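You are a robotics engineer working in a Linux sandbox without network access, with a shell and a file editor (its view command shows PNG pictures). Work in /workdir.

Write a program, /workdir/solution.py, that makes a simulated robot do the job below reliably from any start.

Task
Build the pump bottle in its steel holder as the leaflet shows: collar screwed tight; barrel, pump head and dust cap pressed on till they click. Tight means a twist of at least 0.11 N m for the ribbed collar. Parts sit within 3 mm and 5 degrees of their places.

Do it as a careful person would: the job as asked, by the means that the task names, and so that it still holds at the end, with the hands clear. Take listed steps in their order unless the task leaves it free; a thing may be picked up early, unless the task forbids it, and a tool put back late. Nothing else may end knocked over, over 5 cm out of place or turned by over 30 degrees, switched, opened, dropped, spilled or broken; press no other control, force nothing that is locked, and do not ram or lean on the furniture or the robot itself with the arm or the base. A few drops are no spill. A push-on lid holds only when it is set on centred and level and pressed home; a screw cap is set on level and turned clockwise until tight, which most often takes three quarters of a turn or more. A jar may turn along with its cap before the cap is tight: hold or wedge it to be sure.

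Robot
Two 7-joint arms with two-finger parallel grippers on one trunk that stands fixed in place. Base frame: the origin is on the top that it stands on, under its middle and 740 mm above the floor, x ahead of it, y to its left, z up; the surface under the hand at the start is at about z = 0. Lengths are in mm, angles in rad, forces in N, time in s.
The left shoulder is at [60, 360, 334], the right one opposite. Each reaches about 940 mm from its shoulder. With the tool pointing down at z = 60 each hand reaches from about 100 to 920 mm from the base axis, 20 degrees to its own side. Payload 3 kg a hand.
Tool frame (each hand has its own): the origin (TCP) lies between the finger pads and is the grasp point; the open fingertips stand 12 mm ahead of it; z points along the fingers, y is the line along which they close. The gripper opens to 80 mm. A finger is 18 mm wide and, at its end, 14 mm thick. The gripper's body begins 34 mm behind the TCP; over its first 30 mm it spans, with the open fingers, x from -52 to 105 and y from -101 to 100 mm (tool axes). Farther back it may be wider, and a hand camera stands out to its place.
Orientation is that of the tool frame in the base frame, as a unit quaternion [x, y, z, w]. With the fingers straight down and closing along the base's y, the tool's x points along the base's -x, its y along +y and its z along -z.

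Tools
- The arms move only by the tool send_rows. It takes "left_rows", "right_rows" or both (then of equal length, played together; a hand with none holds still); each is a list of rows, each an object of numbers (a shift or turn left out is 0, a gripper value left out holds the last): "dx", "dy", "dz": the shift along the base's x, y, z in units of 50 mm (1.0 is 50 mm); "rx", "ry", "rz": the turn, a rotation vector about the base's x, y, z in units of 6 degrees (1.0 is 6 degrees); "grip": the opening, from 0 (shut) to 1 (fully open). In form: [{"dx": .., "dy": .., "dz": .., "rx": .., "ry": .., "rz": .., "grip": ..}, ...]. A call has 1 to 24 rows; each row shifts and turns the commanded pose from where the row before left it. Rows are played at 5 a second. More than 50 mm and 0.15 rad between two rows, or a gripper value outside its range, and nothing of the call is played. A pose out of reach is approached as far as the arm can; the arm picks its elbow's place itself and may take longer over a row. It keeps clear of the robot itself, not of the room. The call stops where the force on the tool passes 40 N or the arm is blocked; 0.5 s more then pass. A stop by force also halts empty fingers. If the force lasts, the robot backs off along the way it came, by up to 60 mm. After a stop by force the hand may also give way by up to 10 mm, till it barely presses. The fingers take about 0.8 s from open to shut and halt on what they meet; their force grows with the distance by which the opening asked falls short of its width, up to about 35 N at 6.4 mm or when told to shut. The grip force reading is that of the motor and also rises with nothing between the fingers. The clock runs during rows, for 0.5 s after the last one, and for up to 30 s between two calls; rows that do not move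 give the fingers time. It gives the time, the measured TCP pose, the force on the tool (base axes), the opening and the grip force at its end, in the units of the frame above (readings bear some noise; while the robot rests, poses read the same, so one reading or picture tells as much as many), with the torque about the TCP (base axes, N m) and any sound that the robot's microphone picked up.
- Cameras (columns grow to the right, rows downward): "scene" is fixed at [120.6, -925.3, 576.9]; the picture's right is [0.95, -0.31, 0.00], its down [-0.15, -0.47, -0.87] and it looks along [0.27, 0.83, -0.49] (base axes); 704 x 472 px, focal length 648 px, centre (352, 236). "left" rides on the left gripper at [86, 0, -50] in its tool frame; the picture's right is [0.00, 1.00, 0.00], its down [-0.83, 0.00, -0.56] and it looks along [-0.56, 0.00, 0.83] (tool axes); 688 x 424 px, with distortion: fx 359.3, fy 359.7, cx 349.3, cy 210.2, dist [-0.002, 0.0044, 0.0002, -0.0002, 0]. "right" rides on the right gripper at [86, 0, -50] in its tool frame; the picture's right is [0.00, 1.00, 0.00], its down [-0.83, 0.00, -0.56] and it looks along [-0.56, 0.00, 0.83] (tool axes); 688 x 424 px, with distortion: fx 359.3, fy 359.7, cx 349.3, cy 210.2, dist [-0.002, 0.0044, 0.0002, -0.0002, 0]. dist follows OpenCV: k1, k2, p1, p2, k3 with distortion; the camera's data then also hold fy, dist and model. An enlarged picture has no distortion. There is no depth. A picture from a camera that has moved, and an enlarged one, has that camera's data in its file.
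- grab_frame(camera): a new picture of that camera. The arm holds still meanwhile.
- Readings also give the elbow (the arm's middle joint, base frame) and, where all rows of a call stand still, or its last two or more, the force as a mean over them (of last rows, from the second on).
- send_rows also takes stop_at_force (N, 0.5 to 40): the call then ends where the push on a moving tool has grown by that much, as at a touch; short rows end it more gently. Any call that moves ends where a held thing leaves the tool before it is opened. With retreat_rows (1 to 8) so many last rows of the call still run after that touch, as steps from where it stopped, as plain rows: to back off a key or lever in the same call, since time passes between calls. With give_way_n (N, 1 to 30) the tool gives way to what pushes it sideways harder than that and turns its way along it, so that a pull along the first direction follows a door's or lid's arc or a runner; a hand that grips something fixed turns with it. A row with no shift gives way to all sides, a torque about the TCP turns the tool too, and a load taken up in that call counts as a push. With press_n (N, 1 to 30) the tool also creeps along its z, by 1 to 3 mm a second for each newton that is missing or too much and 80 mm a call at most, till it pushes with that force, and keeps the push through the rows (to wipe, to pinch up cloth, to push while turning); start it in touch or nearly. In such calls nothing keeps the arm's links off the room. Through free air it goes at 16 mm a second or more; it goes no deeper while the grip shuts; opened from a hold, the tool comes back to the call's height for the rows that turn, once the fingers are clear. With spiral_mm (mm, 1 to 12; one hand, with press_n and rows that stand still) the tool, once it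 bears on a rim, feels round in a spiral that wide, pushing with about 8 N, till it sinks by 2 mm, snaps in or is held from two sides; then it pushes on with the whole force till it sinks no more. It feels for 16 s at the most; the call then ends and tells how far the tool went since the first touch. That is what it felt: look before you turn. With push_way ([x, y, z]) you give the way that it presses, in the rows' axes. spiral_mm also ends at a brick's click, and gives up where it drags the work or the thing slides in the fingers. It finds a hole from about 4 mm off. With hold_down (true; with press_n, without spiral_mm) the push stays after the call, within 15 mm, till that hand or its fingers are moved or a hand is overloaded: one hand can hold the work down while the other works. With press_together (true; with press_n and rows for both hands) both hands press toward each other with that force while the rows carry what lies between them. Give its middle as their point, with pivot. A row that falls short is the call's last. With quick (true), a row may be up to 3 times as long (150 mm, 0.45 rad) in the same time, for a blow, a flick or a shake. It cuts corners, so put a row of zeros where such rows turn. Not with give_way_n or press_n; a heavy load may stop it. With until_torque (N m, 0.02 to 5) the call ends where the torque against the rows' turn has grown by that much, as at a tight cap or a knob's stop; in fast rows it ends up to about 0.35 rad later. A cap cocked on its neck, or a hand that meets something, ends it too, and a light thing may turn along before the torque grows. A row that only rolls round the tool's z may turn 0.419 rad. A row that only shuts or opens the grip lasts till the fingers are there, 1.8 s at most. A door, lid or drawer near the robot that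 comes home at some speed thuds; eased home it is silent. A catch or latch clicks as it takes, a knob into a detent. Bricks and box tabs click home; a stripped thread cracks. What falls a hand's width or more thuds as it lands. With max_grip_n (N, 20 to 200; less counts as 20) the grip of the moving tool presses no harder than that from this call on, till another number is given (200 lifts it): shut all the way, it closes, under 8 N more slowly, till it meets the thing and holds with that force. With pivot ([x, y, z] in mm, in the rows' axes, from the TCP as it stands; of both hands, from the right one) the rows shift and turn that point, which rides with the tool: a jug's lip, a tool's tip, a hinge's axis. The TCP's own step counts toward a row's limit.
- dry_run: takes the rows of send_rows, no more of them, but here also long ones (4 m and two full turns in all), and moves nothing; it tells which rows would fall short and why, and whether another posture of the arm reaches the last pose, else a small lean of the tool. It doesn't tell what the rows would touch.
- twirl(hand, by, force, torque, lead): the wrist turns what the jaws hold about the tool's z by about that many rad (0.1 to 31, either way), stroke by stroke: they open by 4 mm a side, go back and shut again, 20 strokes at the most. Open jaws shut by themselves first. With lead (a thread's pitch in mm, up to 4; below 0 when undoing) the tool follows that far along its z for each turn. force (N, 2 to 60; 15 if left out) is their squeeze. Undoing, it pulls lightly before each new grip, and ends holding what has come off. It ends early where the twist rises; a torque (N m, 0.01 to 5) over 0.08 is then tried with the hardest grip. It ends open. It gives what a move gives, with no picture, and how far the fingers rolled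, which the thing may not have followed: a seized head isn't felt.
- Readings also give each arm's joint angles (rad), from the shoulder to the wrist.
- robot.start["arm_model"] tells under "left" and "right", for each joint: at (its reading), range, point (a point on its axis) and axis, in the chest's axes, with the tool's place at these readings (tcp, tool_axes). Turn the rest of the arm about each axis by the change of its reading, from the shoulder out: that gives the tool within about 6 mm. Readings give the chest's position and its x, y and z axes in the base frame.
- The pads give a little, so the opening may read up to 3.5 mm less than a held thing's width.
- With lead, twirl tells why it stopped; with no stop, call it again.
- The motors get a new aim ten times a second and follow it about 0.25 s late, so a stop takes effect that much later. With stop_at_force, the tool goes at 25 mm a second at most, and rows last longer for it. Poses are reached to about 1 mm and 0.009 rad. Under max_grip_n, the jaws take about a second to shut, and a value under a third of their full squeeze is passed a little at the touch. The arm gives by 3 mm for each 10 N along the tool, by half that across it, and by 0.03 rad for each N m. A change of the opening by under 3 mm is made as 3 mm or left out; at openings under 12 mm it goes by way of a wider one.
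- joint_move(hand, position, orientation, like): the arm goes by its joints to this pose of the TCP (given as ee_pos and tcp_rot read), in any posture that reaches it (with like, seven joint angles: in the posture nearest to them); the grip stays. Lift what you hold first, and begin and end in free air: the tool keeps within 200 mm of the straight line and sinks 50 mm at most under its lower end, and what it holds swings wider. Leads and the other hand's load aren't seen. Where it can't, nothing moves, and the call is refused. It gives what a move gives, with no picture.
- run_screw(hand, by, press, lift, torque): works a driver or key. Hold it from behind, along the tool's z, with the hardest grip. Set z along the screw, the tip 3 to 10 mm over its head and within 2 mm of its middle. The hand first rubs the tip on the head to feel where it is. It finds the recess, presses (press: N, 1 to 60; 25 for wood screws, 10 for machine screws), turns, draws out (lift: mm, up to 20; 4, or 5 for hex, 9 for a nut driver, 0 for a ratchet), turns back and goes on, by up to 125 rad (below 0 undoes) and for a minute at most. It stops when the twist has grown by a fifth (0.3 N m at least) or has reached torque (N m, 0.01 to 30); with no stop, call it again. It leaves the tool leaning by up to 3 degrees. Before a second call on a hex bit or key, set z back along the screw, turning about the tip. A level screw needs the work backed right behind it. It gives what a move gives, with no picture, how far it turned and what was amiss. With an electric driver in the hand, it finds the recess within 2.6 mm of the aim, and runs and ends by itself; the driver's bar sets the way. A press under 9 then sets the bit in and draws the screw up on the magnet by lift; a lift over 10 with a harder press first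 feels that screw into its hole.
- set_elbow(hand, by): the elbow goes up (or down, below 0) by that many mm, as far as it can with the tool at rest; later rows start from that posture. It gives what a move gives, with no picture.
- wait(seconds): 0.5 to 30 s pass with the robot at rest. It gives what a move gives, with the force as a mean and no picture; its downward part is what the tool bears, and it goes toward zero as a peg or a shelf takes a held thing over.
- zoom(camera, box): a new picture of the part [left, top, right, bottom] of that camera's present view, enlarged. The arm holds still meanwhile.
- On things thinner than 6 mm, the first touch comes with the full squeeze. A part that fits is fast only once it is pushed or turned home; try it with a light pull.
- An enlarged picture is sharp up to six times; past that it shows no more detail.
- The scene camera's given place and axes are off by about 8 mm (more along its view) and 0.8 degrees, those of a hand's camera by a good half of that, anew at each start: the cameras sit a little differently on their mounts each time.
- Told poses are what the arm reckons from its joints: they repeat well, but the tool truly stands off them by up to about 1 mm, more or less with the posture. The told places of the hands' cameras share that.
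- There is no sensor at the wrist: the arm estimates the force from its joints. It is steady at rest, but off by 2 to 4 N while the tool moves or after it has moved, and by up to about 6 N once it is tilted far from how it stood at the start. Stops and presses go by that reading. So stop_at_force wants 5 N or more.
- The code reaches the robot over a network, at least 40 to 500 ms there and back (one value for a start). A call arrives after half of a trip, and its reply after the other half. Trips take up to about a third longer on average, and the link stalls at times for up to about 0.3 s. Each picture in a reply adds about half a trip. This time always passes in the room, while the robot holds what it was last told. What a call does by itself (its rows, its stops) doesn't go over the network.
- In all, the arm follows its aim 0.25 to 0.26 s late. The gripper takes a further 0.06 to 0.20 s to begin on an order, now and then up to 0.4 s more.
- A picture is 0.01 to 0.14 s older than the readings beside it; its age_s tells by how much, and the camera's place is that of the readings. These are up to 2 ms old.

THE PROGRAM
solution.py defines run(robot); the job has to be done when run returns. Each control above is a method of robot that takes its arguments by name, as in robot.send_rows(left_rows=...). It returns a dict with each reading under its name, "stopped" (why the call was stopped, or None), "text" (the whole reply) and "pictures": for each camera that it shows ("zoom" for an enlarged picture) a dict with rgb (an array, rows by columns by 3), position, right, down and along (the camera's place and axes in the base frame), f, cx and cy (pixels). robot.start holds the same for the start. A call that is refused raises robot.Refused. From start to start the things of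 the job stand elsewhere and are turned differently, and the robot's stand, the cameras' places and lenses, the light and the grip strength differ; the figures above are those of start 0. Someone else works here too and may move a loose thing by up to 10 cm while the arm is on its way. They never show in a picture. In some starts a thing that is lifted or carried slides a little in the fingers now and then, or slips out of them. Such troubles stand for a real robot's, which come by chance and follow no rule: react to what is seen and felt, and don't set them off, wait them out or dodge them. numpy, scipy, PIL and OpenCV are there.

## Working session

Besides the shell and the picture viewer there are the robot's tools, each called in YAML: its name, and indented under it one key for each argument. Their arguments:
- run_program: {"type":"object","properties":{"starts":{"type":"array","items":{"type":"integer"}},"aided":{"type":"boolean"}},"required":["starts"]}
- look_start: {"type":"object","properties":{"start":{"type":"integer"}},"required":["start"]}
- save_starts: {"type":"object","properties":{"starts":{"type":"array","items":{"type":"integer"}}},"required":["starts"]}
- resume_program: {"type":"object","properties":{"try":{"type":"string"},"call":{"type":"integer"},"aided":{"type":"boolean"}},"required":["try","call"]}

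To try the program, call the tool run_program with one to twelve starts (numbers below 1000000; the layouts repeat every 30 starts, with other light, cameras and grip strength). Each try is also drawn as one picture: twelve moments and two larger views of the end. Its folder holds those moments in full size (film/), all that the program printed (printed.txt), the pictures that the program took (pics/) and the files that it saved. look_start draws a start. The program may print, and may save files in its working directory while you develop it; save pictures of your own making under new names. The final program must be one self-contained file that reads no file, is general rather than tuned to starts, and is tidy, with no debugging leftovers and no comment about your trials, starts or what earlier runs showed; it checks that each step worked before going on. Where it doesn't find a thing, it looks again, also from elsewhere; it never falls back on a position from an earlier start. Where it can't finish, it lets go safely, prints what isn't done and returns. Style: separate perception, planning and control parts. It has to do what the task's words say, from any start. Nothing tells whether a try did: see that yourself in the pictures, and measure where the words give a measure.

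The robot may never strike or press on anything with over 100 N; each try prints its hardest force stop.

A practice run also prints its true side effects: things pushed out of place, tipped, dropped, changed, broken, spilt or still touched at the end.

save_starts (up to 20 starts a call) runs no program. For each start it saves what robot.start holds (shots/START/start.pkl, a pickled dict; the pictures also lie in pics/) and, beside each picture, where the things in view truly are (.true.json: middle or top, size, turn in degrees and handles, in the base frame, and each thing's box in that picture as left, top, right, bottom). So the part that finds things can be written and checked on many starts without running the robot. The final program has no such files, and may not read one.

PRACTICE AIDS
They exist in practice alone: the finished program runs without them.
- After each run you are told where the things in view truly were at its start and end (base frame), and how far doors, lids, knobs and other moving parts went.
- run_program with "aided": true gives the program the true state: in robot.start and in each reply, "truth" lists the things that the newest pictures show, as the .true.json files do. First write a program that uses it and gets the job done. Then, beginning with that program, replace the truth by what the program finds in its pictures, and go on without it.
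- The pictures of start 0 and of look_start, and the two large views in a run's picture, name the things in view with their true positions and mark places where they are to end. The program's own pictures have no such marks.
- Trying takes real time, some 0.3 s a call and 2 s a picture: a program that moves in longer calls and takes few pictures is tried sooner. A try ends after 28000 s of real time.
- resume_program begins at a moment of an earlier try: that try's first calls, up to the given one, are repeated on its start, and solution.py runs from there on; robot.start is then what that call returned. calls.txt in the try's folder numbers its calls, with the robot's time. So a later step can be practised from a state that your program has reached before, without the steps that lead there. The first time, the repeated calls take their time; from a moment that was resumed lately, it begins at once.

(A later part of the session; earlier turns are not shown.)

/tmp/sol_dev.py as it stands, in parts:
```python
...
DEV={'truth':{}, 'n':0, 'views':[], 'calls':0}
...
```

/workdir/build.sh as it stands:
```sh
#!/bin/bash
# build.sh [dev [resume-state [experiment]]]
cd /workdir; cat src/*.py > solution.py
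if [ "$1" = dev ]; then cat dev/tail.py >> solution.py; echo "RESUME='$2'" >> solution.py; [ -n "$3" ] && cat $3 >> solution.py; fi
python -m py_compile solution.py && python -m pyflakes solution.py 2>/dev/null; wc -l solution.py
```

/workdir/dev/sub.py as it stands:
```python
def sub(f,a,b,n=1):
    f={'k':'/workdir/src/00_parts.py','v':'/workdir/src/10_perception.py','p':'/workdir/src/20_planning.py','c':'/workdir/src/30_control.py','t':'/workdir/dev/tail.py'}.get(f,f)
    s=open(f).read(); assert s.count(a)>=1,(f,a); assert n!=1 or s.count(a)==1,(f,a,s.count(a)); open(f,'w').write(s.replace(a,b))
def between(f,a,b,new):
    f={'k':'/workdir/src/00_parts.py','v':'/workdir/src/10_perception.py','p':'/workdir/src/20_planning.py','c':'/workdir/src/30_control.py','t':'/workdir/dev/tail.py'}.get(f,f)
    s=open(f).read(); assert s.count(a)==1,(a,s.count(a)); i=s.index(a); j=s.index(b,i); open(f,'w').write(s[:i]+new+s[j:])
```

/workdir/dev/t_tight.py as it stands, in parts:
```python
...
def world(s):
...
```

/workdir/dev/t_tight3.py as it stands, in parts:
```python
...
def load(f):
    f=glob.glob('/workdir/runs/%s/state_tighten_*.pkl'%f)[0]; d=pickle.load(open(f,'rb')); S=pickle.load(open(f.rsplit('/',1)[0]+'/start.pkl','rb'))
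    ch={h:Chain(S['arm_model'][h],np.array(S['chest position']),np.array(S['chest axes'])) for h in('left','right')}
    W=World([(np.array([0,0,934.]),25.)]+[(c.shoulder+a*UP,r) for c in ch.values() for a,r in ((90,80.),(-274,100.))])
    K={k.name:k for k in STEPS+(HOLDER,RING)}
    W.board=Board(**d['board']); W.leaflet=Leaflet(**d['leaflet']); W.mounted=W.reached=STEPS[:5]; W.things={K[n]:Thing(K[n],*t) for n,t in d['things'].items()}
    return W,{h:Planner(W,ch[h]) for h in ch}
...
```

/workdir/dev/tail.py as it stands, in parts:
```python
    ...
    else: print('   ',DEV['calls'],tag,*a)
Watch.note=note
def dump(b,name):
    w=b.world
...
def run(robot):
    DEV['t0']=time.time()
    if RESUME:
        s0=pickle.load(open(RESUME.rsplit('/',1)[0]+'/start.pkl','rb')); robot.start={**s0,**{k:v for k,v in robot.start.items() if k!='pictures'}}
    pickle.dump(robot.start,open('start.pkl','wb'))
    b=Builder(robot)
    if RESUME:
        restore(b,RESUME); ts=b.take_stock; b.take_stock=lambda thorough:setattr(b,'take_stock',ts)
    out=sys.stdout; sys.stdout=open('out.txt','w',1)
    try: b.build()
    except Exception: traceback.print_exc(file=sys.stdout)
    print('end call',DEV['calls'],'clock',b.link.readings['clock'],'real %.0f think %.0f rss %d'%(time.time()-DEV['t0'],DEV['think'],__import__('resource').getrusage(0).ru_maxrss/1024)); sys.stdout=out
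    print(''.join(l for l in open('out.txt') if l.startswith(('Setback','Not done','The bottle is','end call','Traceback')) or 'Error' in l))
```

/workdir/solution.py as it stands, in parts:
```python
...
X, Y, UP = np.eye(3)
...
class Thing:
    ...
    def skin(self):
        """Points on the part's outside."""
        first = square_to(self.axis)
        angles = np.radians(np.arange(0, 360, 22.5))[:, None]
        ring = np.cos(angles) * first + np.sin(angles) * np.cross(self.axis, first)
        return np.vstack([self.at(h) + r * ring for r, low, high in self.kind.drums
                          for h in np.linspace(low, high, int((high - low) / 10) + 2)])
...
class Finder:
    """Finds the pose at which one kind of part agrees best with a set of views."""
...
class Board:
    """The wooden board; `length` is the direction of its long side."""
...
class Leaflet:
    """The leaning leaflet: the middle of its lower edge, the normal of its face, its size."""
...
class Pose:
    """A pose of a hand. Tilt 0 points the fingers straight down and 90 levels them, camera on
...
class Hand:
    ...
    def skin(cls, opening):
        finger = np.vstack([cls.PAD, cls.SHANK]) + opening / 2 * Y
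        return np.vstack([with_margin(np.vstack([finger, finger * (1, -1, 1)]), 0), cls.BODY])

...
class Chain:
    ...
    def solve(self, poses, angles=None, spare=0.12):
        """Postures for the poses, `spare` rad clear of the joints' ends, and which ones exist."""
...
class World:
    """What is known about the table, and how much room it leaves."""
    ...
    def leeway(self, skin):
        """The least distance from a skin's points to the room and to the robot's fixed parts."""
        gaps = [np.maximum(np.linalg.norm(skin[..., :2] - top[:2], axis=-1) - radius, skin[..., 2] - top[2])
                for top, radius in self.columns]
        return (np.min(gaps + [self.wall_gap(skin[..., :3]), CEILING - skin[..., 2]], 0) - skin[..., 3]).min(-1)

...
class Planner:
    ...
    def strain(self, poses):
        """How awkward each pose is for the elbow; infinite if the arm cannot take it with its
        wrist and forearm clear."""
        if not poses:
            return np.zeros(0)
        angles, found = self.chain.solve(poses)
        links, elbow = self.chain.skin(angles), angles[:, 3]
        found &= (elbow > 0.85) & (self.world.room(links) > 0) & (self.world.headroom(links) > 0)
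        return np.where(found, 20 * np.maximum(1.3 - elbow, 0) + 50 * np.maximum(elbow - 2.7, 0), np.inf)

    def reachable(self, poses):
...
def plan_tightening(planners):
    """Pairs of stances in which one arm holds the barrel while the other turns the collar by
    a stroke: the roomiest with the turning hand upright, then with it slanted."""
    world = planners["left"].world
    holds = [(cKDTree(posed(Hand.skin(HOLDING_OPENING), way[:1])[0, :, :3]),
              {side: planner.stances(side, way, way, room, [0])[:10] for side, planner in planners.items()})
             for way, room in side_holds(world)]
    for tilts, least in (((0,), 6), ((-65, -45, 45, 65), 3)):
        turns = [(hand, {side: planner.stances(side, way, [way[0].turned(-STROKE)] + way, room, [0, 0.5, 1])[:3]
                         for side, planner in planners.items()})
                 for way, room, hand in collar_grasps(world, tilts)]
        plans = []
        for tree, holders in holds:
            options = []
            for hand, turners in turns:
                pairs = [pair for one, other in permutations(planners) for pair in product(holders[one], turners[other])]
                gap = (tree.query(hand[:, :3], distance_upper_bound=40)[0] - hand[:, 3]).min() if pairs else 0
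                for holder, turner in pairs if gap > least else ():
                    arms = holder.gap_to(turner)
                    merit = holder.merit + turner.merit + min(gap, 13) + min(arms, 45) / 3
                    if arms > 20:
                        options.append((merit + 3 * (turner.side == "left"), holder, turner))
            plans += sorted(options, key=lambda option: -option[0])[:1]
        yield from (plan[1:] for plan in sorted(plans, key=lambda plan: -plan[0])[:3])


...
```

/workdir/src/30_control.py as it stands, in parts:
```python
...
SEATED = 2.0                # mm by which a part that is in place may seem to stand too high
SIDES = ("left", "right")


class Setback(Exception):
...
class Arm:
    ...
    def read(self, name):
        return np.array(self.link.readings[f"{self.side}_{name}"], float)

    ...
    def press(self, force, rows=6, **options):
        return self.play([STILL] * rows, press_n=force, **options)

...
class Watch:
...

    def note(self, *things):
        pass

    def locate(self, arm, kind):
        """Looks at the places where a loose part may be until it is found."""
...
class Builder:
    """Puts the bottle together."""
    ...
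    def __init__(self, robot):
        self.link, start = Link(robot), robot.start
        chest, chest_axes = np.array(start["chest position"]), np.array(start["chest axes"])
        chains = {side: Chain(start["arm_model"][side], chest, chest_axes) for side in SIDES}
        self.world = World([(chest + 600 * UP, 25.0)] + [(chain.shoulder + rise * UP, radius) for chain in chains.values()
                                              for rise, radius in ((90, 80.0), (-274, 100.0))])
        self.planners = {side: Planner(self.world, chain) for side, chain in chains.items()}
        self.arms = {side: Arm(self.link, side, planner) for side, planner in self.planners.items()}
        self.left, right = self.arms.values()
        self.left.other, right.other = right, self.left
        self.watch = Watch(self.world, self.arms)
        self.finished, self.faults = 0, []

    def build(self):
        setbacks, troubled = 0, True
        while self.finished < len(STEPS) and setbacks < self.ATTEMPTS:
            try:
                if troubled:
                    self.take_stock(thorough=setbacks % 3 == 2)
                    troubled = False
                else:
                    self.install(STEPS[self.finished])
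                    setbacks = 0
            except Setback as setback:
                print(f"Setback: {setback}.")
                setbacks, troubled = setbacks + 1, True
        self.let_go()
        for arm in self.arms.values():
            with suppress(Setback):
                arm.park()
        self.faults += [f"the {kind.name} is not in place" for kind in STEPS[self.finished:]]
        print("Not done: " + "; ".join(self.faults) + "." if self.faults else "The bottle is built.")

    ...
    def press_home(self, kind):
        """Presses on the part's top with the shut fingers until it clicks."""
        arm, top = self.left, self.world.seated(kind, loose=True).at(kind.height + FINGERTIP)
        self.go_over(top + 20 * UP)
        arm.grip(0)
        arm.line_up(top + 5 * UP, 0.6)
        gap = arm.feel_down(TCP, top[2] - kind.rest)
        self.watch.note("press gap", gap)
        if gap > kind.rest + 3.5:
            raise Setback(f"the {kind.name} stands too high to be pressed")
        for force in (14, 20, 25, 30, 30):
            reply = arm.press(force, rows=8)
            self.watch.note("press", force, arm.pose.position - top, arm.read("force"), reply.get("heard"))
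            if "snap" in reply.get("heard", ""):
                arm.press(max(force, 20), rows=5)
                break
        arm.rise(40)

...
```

```bash
cd /workdir && python - <<'E'
exec(open('dev/sub.py').read())
import re
sub('p','''        """How awkward each pose is for the elbow; infinite if the arm cannot take it with its
        wrist and forearm clear."""''','''        """How awkward each pose is for the elbow, and how cramped for wrist and forearm; infinite
        if the arm cannot take it with these clear."""''')
sub('p','''        return np.where(found, 20 * np.maximum(1.3 - elbow, 0) + 50 * np.maximum(elbow - 2.7, 0), np.inf)
''','''        strain = (20 * np.maximum(1.3 - elbow, 0) + 50 * np.maximum(elbow - 2.7, 0)
                  + 0.4 * np.maximum(70 - self.world.leeway(links), 0))
        return np.where(found, strain, np.inf)
''')
# no notes
f='src/30_control.py'; s=open(f).read()
s=s.replace('''    def note(self, *things):
        pass

''','')
s=re.sub(r' *self\.(watch\.)?note\(.*\n','',s); open(f,'w').write(s)
sub('c','''        self.world = World([(chest + 600 * UP, 25.0)] + [(chain.shoulder + rise * UP, radius) for chain in chains.values()
                                              for rise, radius in ((90, 80.0), (-274, 100.0))])
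''','''        feet = [(chain.shoulder + rise * UP, radius)
                for chain in chains.values() for rise, radius in ((90, 80.0), (-274, 100.0))]
        self.world = World([(chest + 600 * UP, 25.0)] + feet)
''')
sub('c','''            except Setback as setback:
                print(f"Setback: {setback}.")''','''            except (Setback, *TOO_LITTLE_SEEN) as setback:
                print(f"Setback: {setback}.")''')
sub('c','''SIDES = ("left", "right")
''','''SIDES = ("left", "right")
TOO_LITTLE_SEEN = (ValueError, LookupError, cv2.error)      # what fits raise when a picture gives them nothing
''')
sub('p','''                pairs = [pair for one, other in permutations(planners) for pair in product(holders[one], turners[other])]
''','''                pairs = [pair for one, other in permutations(planners)
                         for pair in product(holders[one], turners[other])]
''')
sub('c','''        for force in (14, 20, 25, 30, 30):
            reply = arm.press(force, rows=8)
            if "snap" in reply.get("heard", ""):
''','''        for force in (14, 20, 25, 30, 30):
            if "snap" in arm.press(force, rows=8).get("heard", ""):
''')
sub('t','''Watch.note=note
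''','''_pin=Finder.pinpoint
def pinpoint(self,views,guess,ground=None):
    seen=_pin(self,views,guess,ground); note(DEV['watch'],'examine',guess,seen,0); return seen
Finder.pinpoint=pinpoint
''')
sub('t','''    b=Builder(robot)
''','''    b=Builder(robot); DEV['watch']=b.watch
''')
E
./build.sh; awk 'length>120{print FILENAME": "FNR": "length}' solution.py; grep -n 'note\|DEV\|truth\|open(' solution.py; python -m pyflakes solution.py; python - <<'E'
import ast,re
src=open('/workdir/solution.py').read(); t=ast.parse(src)
names=[n.name for n in ast.walk(t) if isinstance(n,(ast.FunctionDef,ast.ClassDef))]+[x.id for n in t.body if isinstance(n,ast.Assign) for tg in n.targets for x in ast.walk(tg) if isinstance(x,ast.Name)]
print('unused:',[n for n in set(names) if len(re.findall(r'\b'+n+r'\b',src))<2])
E
cd dev; cat > t_strain.py <<'E'
from P import *
s=pickle.load(open('../runs/045_start67/start.pkl','rb'))
class R: start=s
b=Builder(R); pl=b.left.planner; w=b.world
d=pickle.load(open(sorted(glob.glob('../runs/045_start67/state_dropped*'))[0],'rb'))
w.board=Board(**d['board']); w.leaflet=Leaflet(**d['leaflet'])
poses=[Pose(np.array(p,float),y,t) for p,y,t in (((369,-389,155),-150,35),((369,-349,142),-60,-15),((380,-200,150),0,0),((280,-300,150),-60,0),((300,0,100),0,0),((480,-100,40),0,-30),((230,-200,150),-60,0))]
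a,f=pl.chain.solve(poses); print(w.leeway(pl.chain.skin(a)),pl.strain(poses))
E
python t_strain.py
```

```text
2137 solution.py
unused: ['run']
[ 33.3  106.41 135.71  75.63  64.81 133.82  67.41] [ inf 0.   0.   0.   2.08 0.   1.04]
python3.13: No module named pyflakes
```

```bash
cd /workdir && python - <<'E'
import ast,re,builtins,symtable
src=open('solution.py').read(); t=ast.parse(src)
imps=[(a.asname or a.name).split('.')[0] for n in t.body if isinstance(n,(ast.Import,ast.ImportFrom)) for a in n.names]
print('unused imports',[n for n in imps if len(re.findall(r'\b'+n+r'\b',src))<2])
top=symtable.symtable(src,'s','exec'); G={s.get_name() for s in top.get_symbols() if s.is_assigned() or s.is_imported() or s.is_namespace()}
def walk(tb):
    for s in tb.get_symbols():
        if s.is_global() and s.is_referenced() and s.get_name() not in G and not hasattr(builtins,s.get_name()): print('undefined',tb.get_name(),s.get_name())
        if tb.get_type()=='function' and s.is_local() and not s.is_referenced() and not s.get_name().startswith(('_','.')) and s.get_name()!='self' and not any(s.get_name() in c.get_identifiers() for c in tb.get_children()): print('unused local',tb.get_name(),s.get_name())
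    for c in tb.get_children(): walk(c)
walk(top)
E
grep -n '#' solution.py | grep -v '====' | cut -c1-140 | head -60; cp solution.py /workdir/final_v1.py
```

```text
unused imports []
unused local distance aside
unused local skin ring
unused local search resting
unused local finger_hulls opening
unused local skin elbow
unused local skin wrist
unused local skin across
unused local body tcp
unused local body tool
unused local body axes
unused local body shoulder
unused local body elbow
unused local room without
unused local room low
unused local room high
unused local posed skin
unused local between_postures step
unused local viewpoints start
unused local clearance pose
unused local top_grasps shunned
unused local slanted_grasps start
unused local side_holds back
unused local collar_grasps pose
unused local plan_tightening holders
unused local plan_tightening turners
unused local plan_tightening room
unused local by_joints chain
unused local straighten inward
unused local view pose
unused local __init__ chest_axes
53:# The kit
59:    profile: tuple          # half section as (radius, height) corners
60:    tint: tuple             # (log red/green, log blue/green) against a neutral grey
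61:    clear: bool = False     # whether one can see through it
62:    seat: float = 0.0       # height of its base over the holder's base once it is in place
63:    hold: float = 0.0       # height of the grasp point over its base, from straight above
64:    waist: float = 0.0      # the same for a slanted grasp
65:    width: float = 0.0      # its width between the pads
66:    rest: float = 0.0       # how far over its seat it stands before it is pressed or screwed
67:    least_score: float = 0.15   # the share of its outline that close views show at least
137:TIGHT = 0.11                # N m
181:# Perception
328:        # Weights of: base, axis, toward the camera, sideways and two terms for its nearness.
721:# Planning
728:LEAFLET_DEPTH = 220.0       # with its stand
729:CEILING = 820.0             # a lamp hangs over the table
730:HOLDING_OPENING = 64.0      # of the hand that comes to hold the barrel
731:STROKE = 10.0               # degrees by which the collar is turned at a time while it is held
813:        with_margin(box_skin((-19, 19), (-102, 102), (-45, -34), 9), 2),     # palm
815:        with_margin(box_skin((-53, -26), (-17, 17), (-80, -43), 9), 2),      # plug
816:        with_margin(box_skin((73, 96), (-22, 22), (-70, -50), 9), 2),        # camera
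819:        with_margin(box_skin((-44, 44), (-100, 90), (-155, -106), 16), 6),   # flange
825:    # The same roughly, as balls (middle and radius); the first two belong to the wrist.
944:    columns: list                                   # the robot's feet and trunk: (top, radius)
947:    things: dict = field(default_factory=dict)      # by kind
948:    mounted: tuple = ()                             # the kinds that are on the bottle
949:    reached: tuple = ()                             # the kinds that have ever been brought there
1406:# Control
1411:SEATED = 2.0                # mm by which a part that is in place may seem to stand too high
1413:TOO_LITTLE_SEEN = (ValueError, LookupError, cv2.error)      # what fits raise when a picture gives them nothing
1655:    # From where the board is surveyed: offset along it, yaw, tilt and distance.
1658:    # The order in which parts are told apart: the most distinct first.
1897:    # ---- taking parts up and putting them down
1922:                # The pads are on the head's nozzle, or the part has keeled over.
1985:    # ---- at the bottle
```

run_program:
  starts: [300,303,306,311,316,322,325,329]

```text
start 300: the program ran to its end; ended at 1011 s after 672 calls; force stops 0; side effects: none; picture: runs/047_start300/film.png
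truly, at the start (base frame, mm): steel bottle holder middle [380.0, -191.0, 18.0], turned 132.0 degrees; bottle foot middle [365.0, -76.0, 24.0], turned -77.0 degrees; piston middle [274.0, -106.0, 16.0], turned -143.0 degrees; pump middle [277.0, -199.0, 32.0], turned 29.0 degrees; frosted barrel middle [479.0, -172.0, 29.0], turned -118.0 degrees; ribbed collar middle [377.0, -400.0, 21.0], turned 16.0 degrees; pump head middle [493.0, -341.0, 22.0], turned 38.0 degrees; dust cap middle [450.0, -416.0, 27.0], turned 78.0 degrees; pump bottle leaflet middle [629.0, -220.0, 133.0], turned -90.0 degrees; pump kit board middle [387.0, -220.0, 12.0], turned -90.0 degrees
truly, at the end (base frame, mm): steel bottle holder middle [382.0, -195.0, 18.0], turned 132.0 degrees; bottle foot middle [383.0, -195.0, 34.0], turned -161.0 degrees; piston middle [383.0, -195.0, 50.0], turned 137.0 degrees; pump middle [382.0, -196.0, 130.0], turned -61.0 degrees; frosted barrel middle [383.0, -195.0, 82.0], turned -12.0 degrees; ribbed collar middle [383.0, -195.0, 127.0], turned 111.0 degrees; pump head middle [383.0, -197.0, 149.0], turned 37.0 degrees; dust cap middle [383.0, -195.0, 151.0], turned 78.0 degrees
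The foot is in place.
The piston is in place.
The barrel is in place.
Setback: the pump has moved.
The pump is in place.
The collar is in place.
The head is in place.
The cap is in place.
The bottle is built.

start 303: the program ran to its end; ended at 822 s after 545 calls; force stops 0; side effects: none; picture: runs/047_start303/film.png
truly, at the start (base frame, mm): steel bottle holder middle [363.0, -269.0, 18.0], turned 92.0 degrees; bottle foot middle [313.0, -96.0, 24.0], turned -112.0 degrees; piston middle [274.0, -272.0, 16.0], turned -63.0 degrees; pump middle [381.0, -85.0, 32.0], turned 98.0 degrees; frosted barrel middle [483.0, -269.0, 29.0], turned 40.0 degrees; ribbed collar middle [302.0, -166.0, 21.0], turned -81.0 degrees; pump head middle [411.0, -373.0, 22.0], turned -38.0 degrees; dust cap middle [326.0, -382.0, 27.0], turned -107.0 degrees; pump bottle leaflet middle [629.0, -220.0, 133.0], turned -90.0 degrees; pump kit board middle [387.0, -220.0, 12.0], turned -90.0 degrees
truly, at the end (base frame, mm): steel bottle holder middle [364.0, -271.0, 18.0], turned 92.0 degrees; bottle foot middle [364.0, -272.0, 34.0], turned 164.0 degrees; piston middle [363.0, -272.0, 50.0], turned -145.0 degrees; pump middle [364.0, -272.0, 130.0], turned 14.0 degrees; frosted barrel middle [364.0, -272.0, 82.0], turned 122.0 degrees; ribbed collar middle [364.0, -272.0, 127.0], turned 14.0 degrees; pump head middle [366.0, -271.0, 150.0], turned 105.0 degrees; dust cap middle [364.0, -272.0, 151.0], turned -107.0 degrees
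The foot is in place.
The piston is in place.
The barrel is in place.
The pump is in place.
The collar is in place.
The head is in place.
The cap is in place.
The bottle is built.

start 306: the program ran to its end; ended at 782 s after 536 calls; force stops 0; side effects: none; picture: runs/047_start306/film.png
truly, at the start (base frame, mm): steel bottle holder middle [216.0, -156.0, 18.0], turned -46.0 degrees; bottle foot middle [181.0, -40.0, 24.0], turned 28.0 degrees; piston middle [171.0, 149.0, 16.0], turned -53.0 degrees; pump middle [207.0, -308.0, 32.0], turned -175.0 degrees; frosted barrel middle [311.0, -21.0, 29.0], turned -163.0 degrees; ribbed collar middle [281.0, -299.0, 21.0], turned -167.0 degrees; pump head middle [352.0, -119.0, 22.0], turned -126.0 degrees; dust cap middle [380.0, -310.0, 27.0], turned -21.0 degrees; pump bottle leaflet middle [529.0, -120.0, 133.0], turned -90.0 degrees; pump kit board middle [287.0, -120.0, 12.0], turned -90.0 degrees
truly, at the end (base frame, mm): steel bottle holder middle [217.0, -158.0, 18.0], turned -46.0 degrees; bottle foot middle [217.0, -159.0, 34.0], turned -58.0 degrees; piston middle [217.0, -159.0, 50.0], turned -116.0 degrees; pump middle [217.0, -159.0, 130.0], turned 95.0 degrees; frosted barrel middle [217.0, -159.0, 82.0], turned -38.0 degrees; ribbed collar middle [217.0, -159.0, 127.0], turned -67.0 degrees; pump head middle [215.0, -158.0, 149.0], turned -126.0 degrees; dust cap middle [217.0, -159.0, 151.0], turned -20.0 degrees
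The foot is in place.
The piston is in place.
The barrel is in place.
The pump is in place.
The collar is in place.
The head is in place.
The cap is in place.
The bottle is built.

start 311: the program ran to its end; ended at 883 s after 559 calls; force stops 0; side effects: none; picture: runs/047_start311/film.png
truly, at the start (base frame, mm): steel bottle holder middle [283.0, -242.0, 18.0], turned -164.0 degrees; bottle foot middle [324.0, -49.0, 24.0], turned -91.0 degrees; piston middle [204.0, -140.0, 16.0], turned 166.0 degrees; pump middle [327.0, -118.0, 32.0], turned -89.0 degrees; frosted barrel middle [403.0, -203.0, 29.0], turned -10.0 degrees; ribbed collar middle [243.0, -423.0, 21.0], turned -55.0 degrees; pump head middle [447.0, -251.0, 22.0], turned -83.0 degrees; dust cap middle [415.0, -417.0, 27.0], turned -37.0 degrees; pump bottle leaflet middle [579.0, -220.0, 133.0], turned -90.0 degrees; pump kit board middle [337.0, -220.0, 12.0], turned -90.0 degrees
truly, at the end (base frame, mm): steel bottle holder middle [283.0, -245.0, 18.0], turned -164.0 degrees; bottle foot middle [283.0, -245.0, 34.0], turned -178.0 degrees; piston middle [284.0, -246.0, 50.0], turned 78.0 degrees; pump middle [283.0, -246.0, 130.0], turned -174.0 degrees; frosted barrel middle [283.0, -246.0, 82.0], turned -5.0 degrees; ribbed collar middle [283.0, -246.0, 127.0], turned 98.0 degrees; pump head middle [281.0, -246.0, 150.0], turned -84.0 degrees; dust cap middle [283.0, -246.0, 151.0], turned -38.0 degrees
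The foot is in place.
The piston is in place.
The barrel is in place.
The pump is in place.
The collar is in place.
The head is in place.
The cap is in place.
The bottle is built.

start 316: the program ran to its end; ended at 944 s after 571 calls; force stops 0; side effects: none; picture: runs/047_start316/film.png
truly, at the start (base frame, mm): steel bottle holder middle [180.0, -223.0, 18.0], turned 170.0 degrees; bottle foot middle [275.0, -169.0, 24.0], turned -65.0 degrees; piston middle [157.0, -60.0, 16.0], turned -42.0 degrees; pump middle [222.0, -144.0, 32.0], turned -74.0 degrees; frosted barrel middle [341.0, -132.0, 29.0], turned 176.0 degrees; ribbed collar middle [264.0, -241.0, 21.0], turned -104.0 degrees; pump head middle [402.0, -15.0, 22.0], turned -55.0 degrees; dust cap middle [356.0, -269.0, 27.0], turned -52.0 degrees; pump bottle leaflet middle [534.0, -53.0, 133.0], turned -89.0 degrees; pump kit board middle [287.0, -70.0, 12.0], turned -90.0 degrees
truly, at the end (base frame, mm): steel bottle holder middle [182.0, -226.0, 18.0], turned 170.0 degrees; bottle foot middle [182.0, -226.0, 34.0], turned -162.0 degrees; piston middle [182.0, -227.0, 50.0], turned -138.0 degrees; frosted barrel middle [182.0, -226.0, 82.0], turned 13.0 degrees; ribbed collar middle [182.0, -227.0, 127.0], turned -20.0 degrees; pump head middle [181.0, -226.0, 149.0], turned -145.0 degrees; dust cap middle [182.0, -227.0, 151.0], turned -53.0 degrees
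The foot is in place.
The piston is in place.
The barrel is in place.
The pump is in place.
The collar is in place.
The head is in place.
Setback: the cap has moved.
The cap is in place.
The bottle is built.

start 322: the program ran to its end; ended at 921 s after 578 calls; force stops 0; side effects: none; picture: runs/047_start322/film.png
truly, at the start (base frame, mm): steel bottle holder middle [247.0, -120.0, 18.0], turned -90.0 degrees; bottle foot middle [227.0, 64.0, 24.0], turned 114.0 degrees; piston middle [162.0, -91.0, 16.0], turned 65.0 degrees; pump middle [279.0, -45.0, 32.0], turned -55.0 degrees; frosted barrel middle [337.0, 30.0, 54.0], turned -90.0 degrees; ribbed collar middle [214.0, -208.0, 21.0], turned 121.0 degrees; pump head middle [337.0, -33.0, 22.0], turned 131.0 degrees; dust cap middle [270.0, -318.0, 27.0], turned -117.0 degrees; pump bottle leaflet middle [529.0, -120.0, 133.0], turned -90.0 degrees
truly, at the end (base frame, mm): steel bottle holder middle [248.0, -122.0, 18.0], turned -90.0 degrees; bottle foot middle [248.0, -122.0, 34.0], turned 32.0 degrees; piston middle [248.0, -121.0, 50.0], turned -17.0 degrees; pump middle [248.0, -123.0, 130.0], turned -133.0 degrees; frosted barrel middle [248.0, -122.0, 82.0], turned -172.0 degrees; ribbed collar middle [248.0, -122.0, 127.0], turned -143.0 degrees; pump head middle [250.0, -121.0, 149.0], turned 130.0 degrees; dust cap middle [248.0, -122.0, 151.0], turned -117.0 degrees
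The foot is in place.
The piston is in place.
Setback: the barrel is not where it was looked for.
The barrel is in place.
The pump is in place.
Setback: the collar has moved.
The collar is in place.
The head is in place.
The cap is in place.
The bottle is built.

start 325: the program ran to its end; ended at 1125 s after 716 calls; force stops 0; side effects: none; picture: runs/047_start325/film.png
truly, at the start (base frame, mm): steel bottle holder middle [310.0, -282.0, 18.0], turned 5.0 degrees; bottle foot middle [404.0, -115.0, 24.0], turned 35.0 degrees; piston middle [297.0, -35.0, 14.0], turned 173.0 degrees; pump middle [284.0, -403.0, 32.0], turned 123.0 degrees; frosted barrel middle [481.0, -334.0, 29.0], turned -156.0 degrees; ribbed collar middle [376.0, -374.0, 21.0], turned 76.0 degrees; pump head middle [464.0, -432.0, 22.0], turned -78.0 degrees; dust cap middle [419.0, -525.0, 27.0], turned 18.0 degrees; pump kit board middle [383.0, -320.0, 12.0], turned -90.0 degrees; pump bottle leaflet middle [629.0, -320.0, 133.0], turned -90.0 degrees
truly, at the end (base frame, mm): steel bottle holder middle [311.0, -286.0, 18.0], turned 4.0 degrees; bottle foot middle [311.0, -286.0, 34.0], turned -48.0 degrees; piston middle [312.0, -287.0, 50.0], turned 87.0 degrees; pump middle [311.0, -287.0, 130.0], turned 39.0 degrees; frosted barrel middle [311.0, -286.0, 82.0], turned -8.0 degrees; ribbed collar middle [311.0, -286.0, 127.0], turned 170.0 degrees; pump head middle [310.0, -287.0, 150.0], turned -79.0 degrees; dust cap middle [311.0, -286.0, 151.0], turned 17.0 degrees
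Setback: the foot has moved.
The foot is in place.
The piston is in place.
The barrel is in place.
The pump is in place.
The collar is in place.
The head is in place.
The cap is in place.
The bottle is built.

start 329: the program ran to its end; ended at 1047 s after 596 calls; force stops 0; side effects: none; picture: runs/047_start329/film.png
truly, at the start (base frame, mm): steel bottle holder middle [291.0, -207.0, 18.0], turned 103.0 degrees; bottle foot middle [328.0, -111.0, 24.0], turned -91.0 degrees; piston middle [265.0, 26.0, 16.0], turned 109.0 degrees; pump middle [284.0, -375.0, 32.0], turned -143.0 degrees; frosted barrel middle [486.0, -194.0, 29.0], turned -27.0 degrees; ribbed collar middle [355.0, -291.0, 21.0], turned 96.0 degrees; pump head middle [417.0, -97.0, 22.0], turned 126.0 degrees; dust cap middle [481.0, -413.0, 27.0], turned -8.0 degrees; pump bottle leaflet middle [630.0, -153.0, 133.0], turned -90.0 degrees; pump kit board middle [383.0, -209.0, 12.0], turned -91.0 degrees
truly, at the end (base frame, mm): steel bottle holder middle [291.0, -209.0, 18.0], turned 103.0 degrees; bottle foot middle [291.0, -210.0, 34.0], turned 180.0 degrees; piston middle [292.0, -209.0, 50.0], turned 21.0 degrees; pump middle [291.0, -210.0, 130.0], turned 129.0 degrees; frosted barrel middle [291.0, -210.0, 82.0], turned -175.0 degrees; ribbed collar middle [291.0, -210.0, 127.0], turned -173.0 degrees; pump head middle [293.0, -209.0, 150.0], turned 126.0 degrees; dust cap middle [291.0, -210.0, 151.0], turned -8.0 degrees
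The foot is in place.
The piston is in place.
The barrel is in place.
The pump is in place.
The collar is in place.
The head is in place.
The cap is in place.
The bottle is built.
```

```bash
cd /workdir; ls runs/047_start316 runs/047_start316/film | tr '\n' ' '; head -3 runs/047_start316/calls.txt; python - <<'E'
import cv2,glob,numpy as np
rows=[]
for d in sorted(glob.glob('runs/047_start*')):
    z=sorted(glob.glob(d+'/pics/*_zoom.png'),key=lambda f:int(f.split('/')[-1].split('_')[0]))
    im=cv2.resize(cv2.imread(z[-1]),(344,212)); cv2.putText(im,d[-3:],(5,20),0,0.7,(0,0,255),2); rows.append(im)
z=sorted(glob.glob('runs/047_start316/pics/*_zoom.png'),key=lambda f:int(f.split('/')[-1].split('_')[0]))
for f in z[-22:-6]:
    im=cv2.resize(cv2.imread(f),(344,212)); cv2.putText(im,'316/'+f.split('/')[-1][:3],(5,20),0,0.7,(0,0,255),2); rows.append(im)
cv2.imwrite('/tmp/m.png',np.vstack([np.hstack(rows[i:i+4]) for i in range(0,24,4)]))
E
```

```text
runs/047_start316: calls.txt film film.png pics printed.txt solution.py  runs/047_start316/film: 00_0s.png 01_24s.png 02_89s.png 03_114s.png 04_171s.png 05_222s.png 06_307s.png 07_381s.png 08_526s.png 09_653s.png 10_850s.png 11_944s.png 1 0.6 s dry_run
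2 2.1 s send_rows
3 4.1 s joint_move
```

View /tmp/m.png

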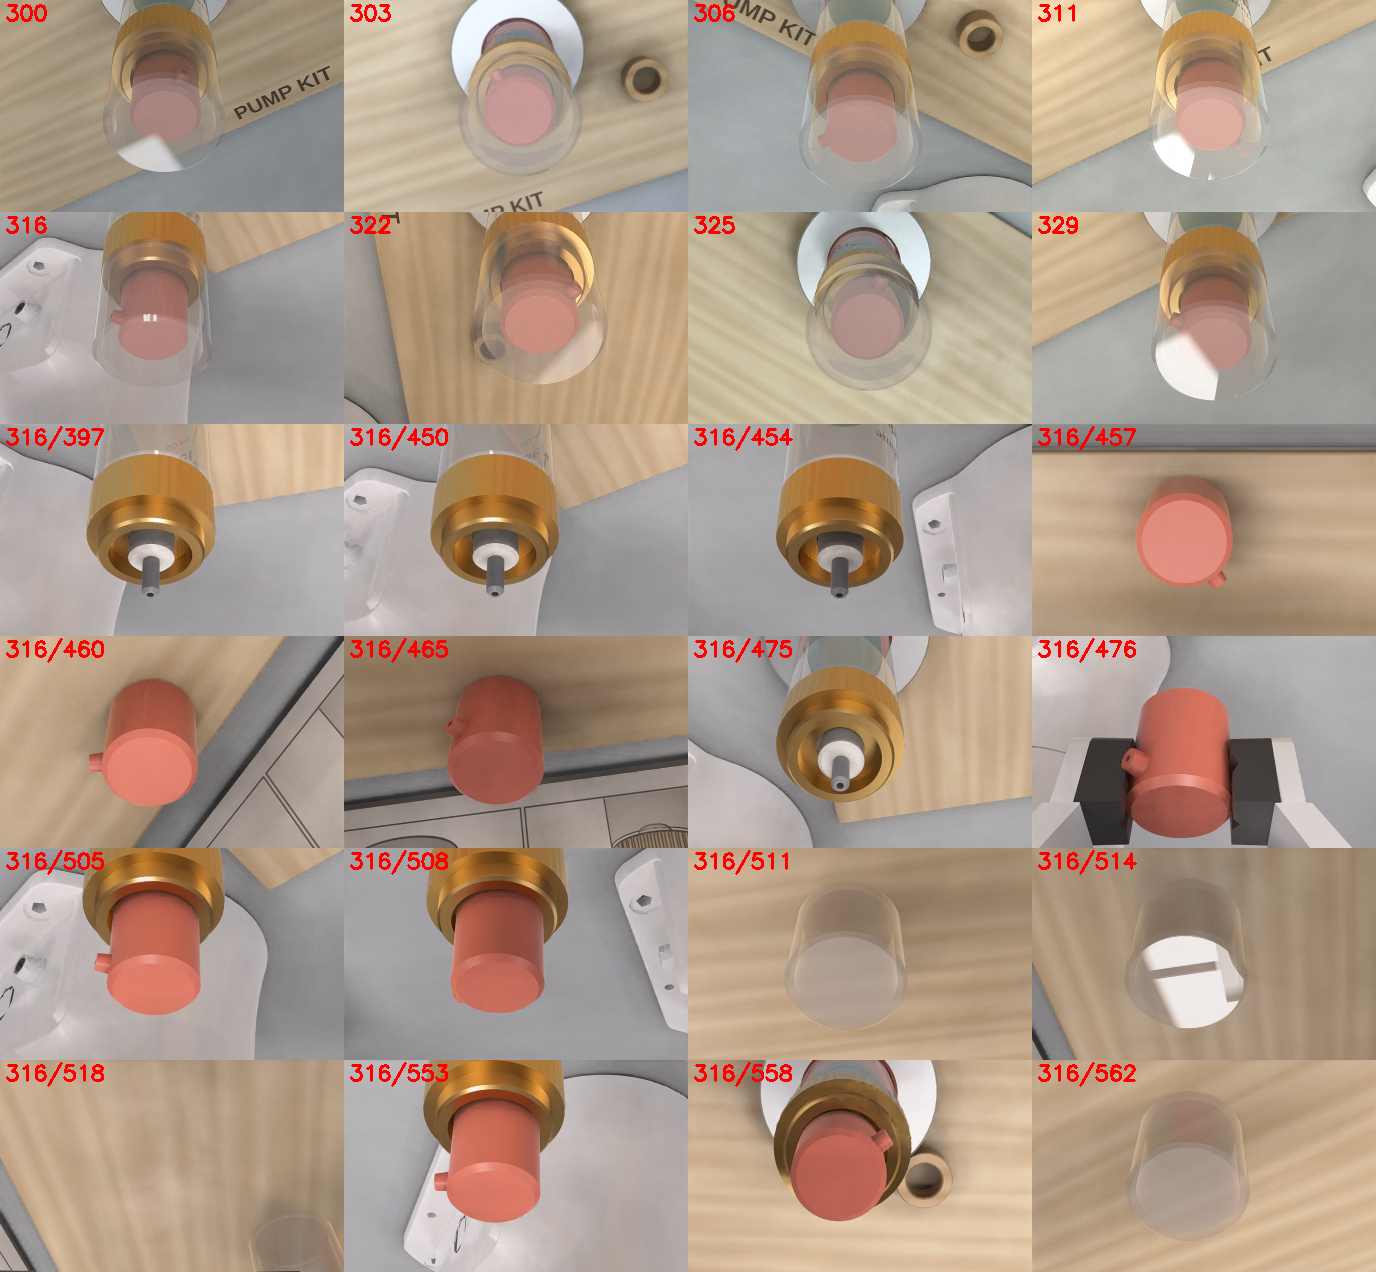

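run_program:
  starts: [331,335,338,342,345,348,350,357]

```text
start 331: the program ran to its end; ended at 811 s after 585 calls; force stops 0; side effects: none; picture: runs/048_start331/film.png
truly, at the start (base frame, mm): steel bottle holder middle [281.0, -227.0, 18.0], turned 104.0 degrees; bottle foot middle [236.0, -135.0, 24.0], turned -134.0 degrees; piston middle [269.0, 17.0, 16.0], turned -56.0 degrees; pump middle [238.0, -305.0, 32.0], turned 152.0 degrees; frosted barrel middle [335.0, -116.0, 29.0], turned -85.0 degrees; ribbed collar middle [225.0, -412.0, 21.0], turned -3.0 degrees; pump head middle [399.0, -355.0, 22.0], turned 135.0 degrees; dust cap middle [326.0, -421.0, 27.0], turned -109.0 degrees; pump bottle leaflet middle [529.0, -220.0, 133.0], turned -90.0 degrees; pump kit board middle [287.0, -220.0, 12.0], turned -90.0 degrees
truly, at the end (base frame, mm): steel bottle holder middle [281.0, -228.0, 18.0], turned 103.0 degrees; bottle foot middle [281.0, -229.0, 34.0], turned 137.0 degrees; piston middle [281.0, -229.0, 50.0], turned -145.0 degrees; pump middle [281.0, -229.0, 130.0], turned 62.0 degrees; frosted barrel middle [281.0, -229.0, 82.0], turned 19.0 degrees; ribbed collar middle [281.0, -229.0, 127.0], turned 68.0 degrees; pump head middle [282.0, -228.0, 149.0], turned 134.0 degrees; dust cap middle [281.0, -229.0, 151.0], turned -109.0 degrees
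The foot is in place.
The piston is in place.
The barrel is in place.
The pump is in place.
The collar is in place.
The head is in place.
The cap is in place.
The bottle is built.

start 335: the program ran to its end; ended at 1002 s after 691 calls; force stops 0; side effects: none; picture: runs/048_start335/film.png
truly, at the start (base frame, mm): steel bottle holder middle [278.0, -15.0, 18.0], turned -180.0 degrees; bottle foot middle [249.0, -168.0, 24.0], turned 82.0 degrees; piston middle [171.0, -23.0, 16.0], turned 6.0 degrees; pump middle [317.0, -278.0, 32.0], turned -85.0 degrees; frosted barrel middle [334.0, -138.0, 29.0], turned -56.0 degrees; ribbed collar middle [187.0, -119.0, 21.0], turned -89.0 degrees; pump head middle [379.0, 12.0, 22.0], turned 74.0 degrees; dust cap middle [379.0, -267.0, 27.0], turned 140.0 degrees; pump bottle leaflet middle [529.0, -70.0, 133.0], turned -90.0 degrees; pump kit board middle [287.0, -70.0, 12.0], turned -90.0 degrees
truly, at the end (base frame, mm): steel bottle holder middle [278.0, -15.0, 18.0], turned -180.0 degrees; bottle foot middle [278.0, -16.0, 34.0], turned 82.0 degrees; piston middle [278.0, -16.0, 50.0], turned 6.0 degrees; pump middle [317.0, -278.0, 32.0], turned -85.0 degrees; frosted barrel middle [423.0, -197.0, 29.0], turned 0.0 degrees; ribbed collar middle [187.0, -119.0, 21.0], turned -89.0 degrees; pump head middle [379.0, 12.0, 22.0], turned 74.0 degrees; dust cap middle [379.0, -267.0, 27.0], turned 140.0 degrees
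Setback: the fingers met something beside the foot.
The foot is in place.
The piston is in place.
Setback: the barrel is not where it was looked for.
Setback: the barrel has left the fingers.
Setback: the barrel is not where it was looked for.
Setback: the barrel is not where it was looked for.
Setback: the barrel is not where it was looked for.
Setback: the barrel is not where it was looked for.
Setback: the barrel is not where it was looked for.
Setback: the barrel is not where it was looked for.
Setback: the barrel is not where it was looked for.
Setback: the barrel is not where it was looked for.
Not done: the barrel is not in place; the pump is not in place; the collar is not in place; the head is not in place; the cap is not in place.

start 338: the program ran to its end; ended at 687 s after 498 calls; force stops 0; side effects: none; picture: runs/048_start338/film.png
truly, at the start (base frame, mm): steel bottle holder middle [316.0, -58.0, 18.0], turned 10.0 degrees; bottle foot middle [307.0, -158.0, 24.0], turned 44.0 degrees; pump middle [379.0, -219.0, 32.0], turned 162.0 degrees; frosted barrel middle [428.0, 5.0, 29.0], turned 116.0 degrees; ribbed collar middle [325.0, -256.0, 21.0], turned 89.0 degrees; pump head middle [439.0, -54.0, 22.0], turned 149.0 degrees; dust cap middle [475.0, -270.0, 27.0], turned -133.0 degrees; pump bottle leaflet middle [633.0, -66.0, 133.0], turned -90.0 degrees
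truly, at the end (base frame, mm): steel bottle holder middle [316.0, -59.0, 18.0], turned 9.0 degrees; bottle foot middle [317.0, -60.0, 34.0], turned -45.0 degrees; piston middle [317.0, -60.0, 50.0], turned 150.0 degrees; pump middle [317.0, -60.0, 130.0], turned 73.0 degrees; frosted barrel middle [317.0, -60.0, 82.0], turned -171.0 degrees; ribbed collar middle [317.0, -60.0, 127.0], turned -180.0 degrees; pump head middle [318.0, -59.0, 149.0], turned 149.0 degrees; dust cap middle [317.0, -60.0, 151.0], turned -132.0 degrees
The foot is in place.
The piston is in place.
The barrel is in place.
The pump is in place.
The collar is in place.
The head is in place.
The cap is in place.
The bottle is built.

start 342: the program ran to its end; ended at 1659 s after 1085 calls; force stops 0; side effects: none; picture: runs/048_start342/film.png
truly, at the start (base frame, mm): steel bottle holder middle [272.0, -275.0, 18.0], turned -40.0 degrees; bottle foot middle [427.0, -63.0, 24.0], turned 114.0 degrees; piston middle [295.0, 6.0, 16.0], turned 28.0 degrees; pump middle [247.0, -429.0, 32.0], turned 20.0 degrees; frosted barrel middle [363.0, -158.0, 29.0], turned -174.0 degrees; ribbed collar middle [314.0, -445.0, 21.0], turned 43.0 degrees; pump head middle [384.0, -336.0, 22.0], turned -173.0 degrees; dust cap middle [399.0, -456.0, 27.0], turned -23.0 degrees; pump bottle leaflet middle [579.0, -270.0, 133.0], turned -90.0 degrees; pump kit board middle [337.0, -270.0, 12.0], turned -90.0 degrees
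truly, at the end (base frame, mm): steel bottle holder middle [273.0, -277.0, 18.0], turned -40.0 degrees; bottle foot middle [273.0, -278.0, 34.0], turned 27.0 degrees; piston middle [273.0, -277.0, 50.0], turned -58.0 degrees; pump middle [273.0, -278.0, 130.0], turned -67.0 degrees; frosted barrel middle [273.0, -278.0, 82.0], turned 8.0 degrees; ribbed collar middle [273.0, -278.0, 127.0], turned -66.0 degrees; pump head middle [273.0, -276.0, 149.0], turned -173.0 degrees; dust cap middle [273.0, -278.0, 151.0], turned -27.0 degrees
The foot is in place.
The piston is in place.
The barrel is in place.
The pump is in place.
Setback: the collar has moved.
Setback: the collar has moved.
Setback: the collar has moved.
Setback: the collar has moved.
Setback: the collar has moved.
Setback: the collar has moved.
The collar is in place.
The head is in place.
The cap is in place.
The bottle is built.

start 345: the program ran to its end; ended at 1205 s after 782 calls; force stops 0; side effects: none; picture: runs/048_start345/film.png
truly, at the start (base frame, mm): steel bottle holder middle [316.0, -230.0, 18.0], turned 113.0 degrees; bottle foot middle [281.0, -87.0, 24.0], turned 34.0 degrees; piston middle [326.0, -3.0, 16.0], turned -77.0 degrees; pump middle [294.0, -145.0, 32.0], turned -6.0 degrees; frosted barrel middle [479.0, -294.0, 29.0], turned -113.0 degrees; ribbed collar middle [292.0, -451.0, 21.0], turned 87.0 degrees; pump head middle [474.0, -424.0, 22.0], turned -114.0 degrees; dust cap middle [442.0, -475.0, 27.0], turned -90.0 degrees; pump kit board middle [387.0, -270.0, 12.0], turned -90.0 degrees; pump bottle leaflet middle [634.0, -263.0, 133.0], turned -89.0 degrees
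truly, at the end (base frame, mm): steel bottle holder middle [318.0, -232.0, 18.0], turned 112.0 degrees; bottle foot middle [318.0, -232.0, 34.0], turned -54.0 degrees; piston middle [318.0, -233.0, 50.0], turned -165.0 degrees; pump middle [318.0, -233.0, 130.0], turned -94.0 degrees; frosted barrel middle [318.0, -232.0, 82.0], turned 59.0 degrees; ribbed collar middle [318.0, -232.0, 127.0], turned -161.0 degrees; pump head middle [316.0, -232.0, 149.0], turned -114.0 degrees; dust cap middle [318.0, -232.0, 151.0], turned 52.0 degrees
Setback: the foot has moved.
The foot is in place.
The piston is in place.
The barrel is in place.
The pump is in place.
Setback: the collar does not go on.
The collar is in place.
The head is in place.
The cap is in place.
The bottle is built.

start 348: the program ran to its end; ended at 1226 s after 813 calls; force stops 0; side effects: none; picture: runs/048_start348/film.png
truly, at the start (base frame, mm): steel bottle holder middle [377.0, -140.0, 18.0], turned 73.0 degrees; bottle foot middle [327.0, -40.0, 24.0], turned -90.0 degrees; piston middle [248.0, -193.0, 15.0], turned -174.0 degrees; pump middle [291.0, 11.0, 32.0], turned 151.0 degrees; frosted barrel middle [412.0, -50.0, 29.0], turned 168.0 degrees; ribbed collar middle [352.0, -339.0, 21.0], turned -96.0 degrees; pump head middle [493.0, -18.0, 22.0], turned -26.0 degrees; dust cap middle [487.0, -348.0, 27.0], turned 82.0 degrees; pump bottle leaflet middle [629.0, -170.0, 133.0], turned -90.0 degrees; pump kit board middle [387.0, -170.0, 12.0], turned -90.0 degrees
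truly, at the end (base frame, mm): steel bottle holder middle [380.0, -142.0, 18.0], turned 72.0 degrees; bottle foot middle [380.0, -143.0, 34.0], turned -173.0 degrees; piston middle [381.0, -143.0, 50.0], turned 172.0 degrees; pump middle [381.0, -143.0, 130.0], turned 66.0 degrees; frosted barrel middle [380.0, -143.0, 82.0], turned -46.0 degrees; ribbed collar middle [380.0, -143.0, 127.0], turned 5.0 degrees; pump head middle [380.0, -144.0, 150.0], turned -26.0 degrees; dust cap middle [380.0, -143.0, 151.0], turned 82.0 degrees
The foot is in place.
Setback: the piston is not where it was looked for.
Setback: the piston is not where it was looked for.
Setback: the piston cannot be reached.
Setback: the piston cannot be reached.
The piston is in place.
Setback: the barrel has left the fingers.
The barrel is in place.
The pump is in place.
The collar is in place.
The head is in place.
The cap is in place.
The bottle is built.

start 350: the program ran to its end; ended at 739 s after 517 calls; force stops 0; side effects: none; picture: runs/048_start350/film.png
truly, at the start (base frame, mm): steel bottle holder middle [233.0, -206.0, 18.0], turned 41.0 degrees; bottle foot middle [254.0, -101.0, 24.0], turned -105.0 degrees; piston middle [267.0, 45.0, 16.0], turned 149.0 degrees; pump middle [234.0, -345.0, 32.0], turned -74.0 degrees; frosted barrel middle [356.0, -30.0, 29.0], turned 66.0 degrees; ribbed collar middle [328.0, -327.0, 21.0], turned 127.0 degrees; pump head middle [416.0, -247.0, 22.0], turned 44.0 degrees; dust cap middle [392.0, -375.0, 27.0], turned -90.0 degrees; pump bottle leaflet middle [581.0, -210.0, 133.0], turned -90.0 degrees; pump kit board middle [337.0, -170.0, 12.0], turned -90.0 degrees
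truly, at the end (base frame, mm): steel bottle holder middle [234.0, -208.0, 18.0], turned 41.0 degrees; bottle foot middle [234.0, -208.0, 34.0], turned 162.0 degrees; piston middle [234.0, -209.0, 50.0], turned 57.0 degrees; frosted barrel middle [234.0, -209.0, 82.0], turned 2.0 degrees; ribbed collar middle [234.0, -209.0, 127.0], turned -145.0 degrees; pump head middle [235.0, -209.0, 149.0], turned 45.0 degrees; dust cap middle [234.0, -209.0, 151.0], turned -111.0 degrees
The foot is in place.
The piston is in place.
The barrel is in place.
The pump is in place.
The collar is in place.
The head is in place.
Setback: the cap has left the fingers.
The cap is in place.
The bottle is built.

start 357: the program ran to its end; ended at 1080 s after 618 calls; force stops 0; side effects: none; picture: runs/048_start357/film.png
truly, at the start (base frame, mm): steel bottle holder middle [347.0, -278.0, 18.0], turned -122.0 degrees; bottle foot middle [322.0, -131.0, 24.0], turned 125.0 degrees; piston middle [394.0, 26.0, 16.0], turned -36.0 degrees; pump middle [302.0, -402.0, 32.0], turned -4.0 degrees; frosted barrel middle [489.0, -161.0, 29.0], turned -176.0 degrees; ribbed collar middle [347.0, -425.0, 21.0], turned -90.0 degrees; pump head middle [424.0, -197.0, 22.0], turned -92.0 degrees; dust cap middle [411.0, -399.0, 27.0], turned 39.0 degrees; pump bottle leaflet middle [629.0, -220.0, 133.0], turned -90.0 degrees; pump kit board middle [387.0, -220.0, 12.0], turned -90.0 degrees
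truly, at the end (base frame, mm): steel bottle holder middle [349.0, -281.0, 18.0], turned -123.0 degrees; bottle foot middle [350.0, -282.0, 34.0], turned 36.0 degrees; piston middle [350.0, -281.0, 50.0], turned -124.0 degrees; pump middle [350.0, -282.0, 130.0], turned -101.0 degrees; frosted barrel middle [350.0, -282.0, 82.0], turned -163.0 degrees; ribbed collar middle [350.0, -282.0, 127.0], turned -5.0 degrees; pump head middle [348.0, -282.0, 149.0], turned -92.0 degrees; dust cap middle [350.0, -282.0, 151.0], turned 162.0 degrees
Setback: the foot has moved.
The foot is in place.
The piston is in place.
The barrel is in place.
The pump is in place.
The collar is in place.
The head is in place.
The cap is in place.
The bottle is built.
```

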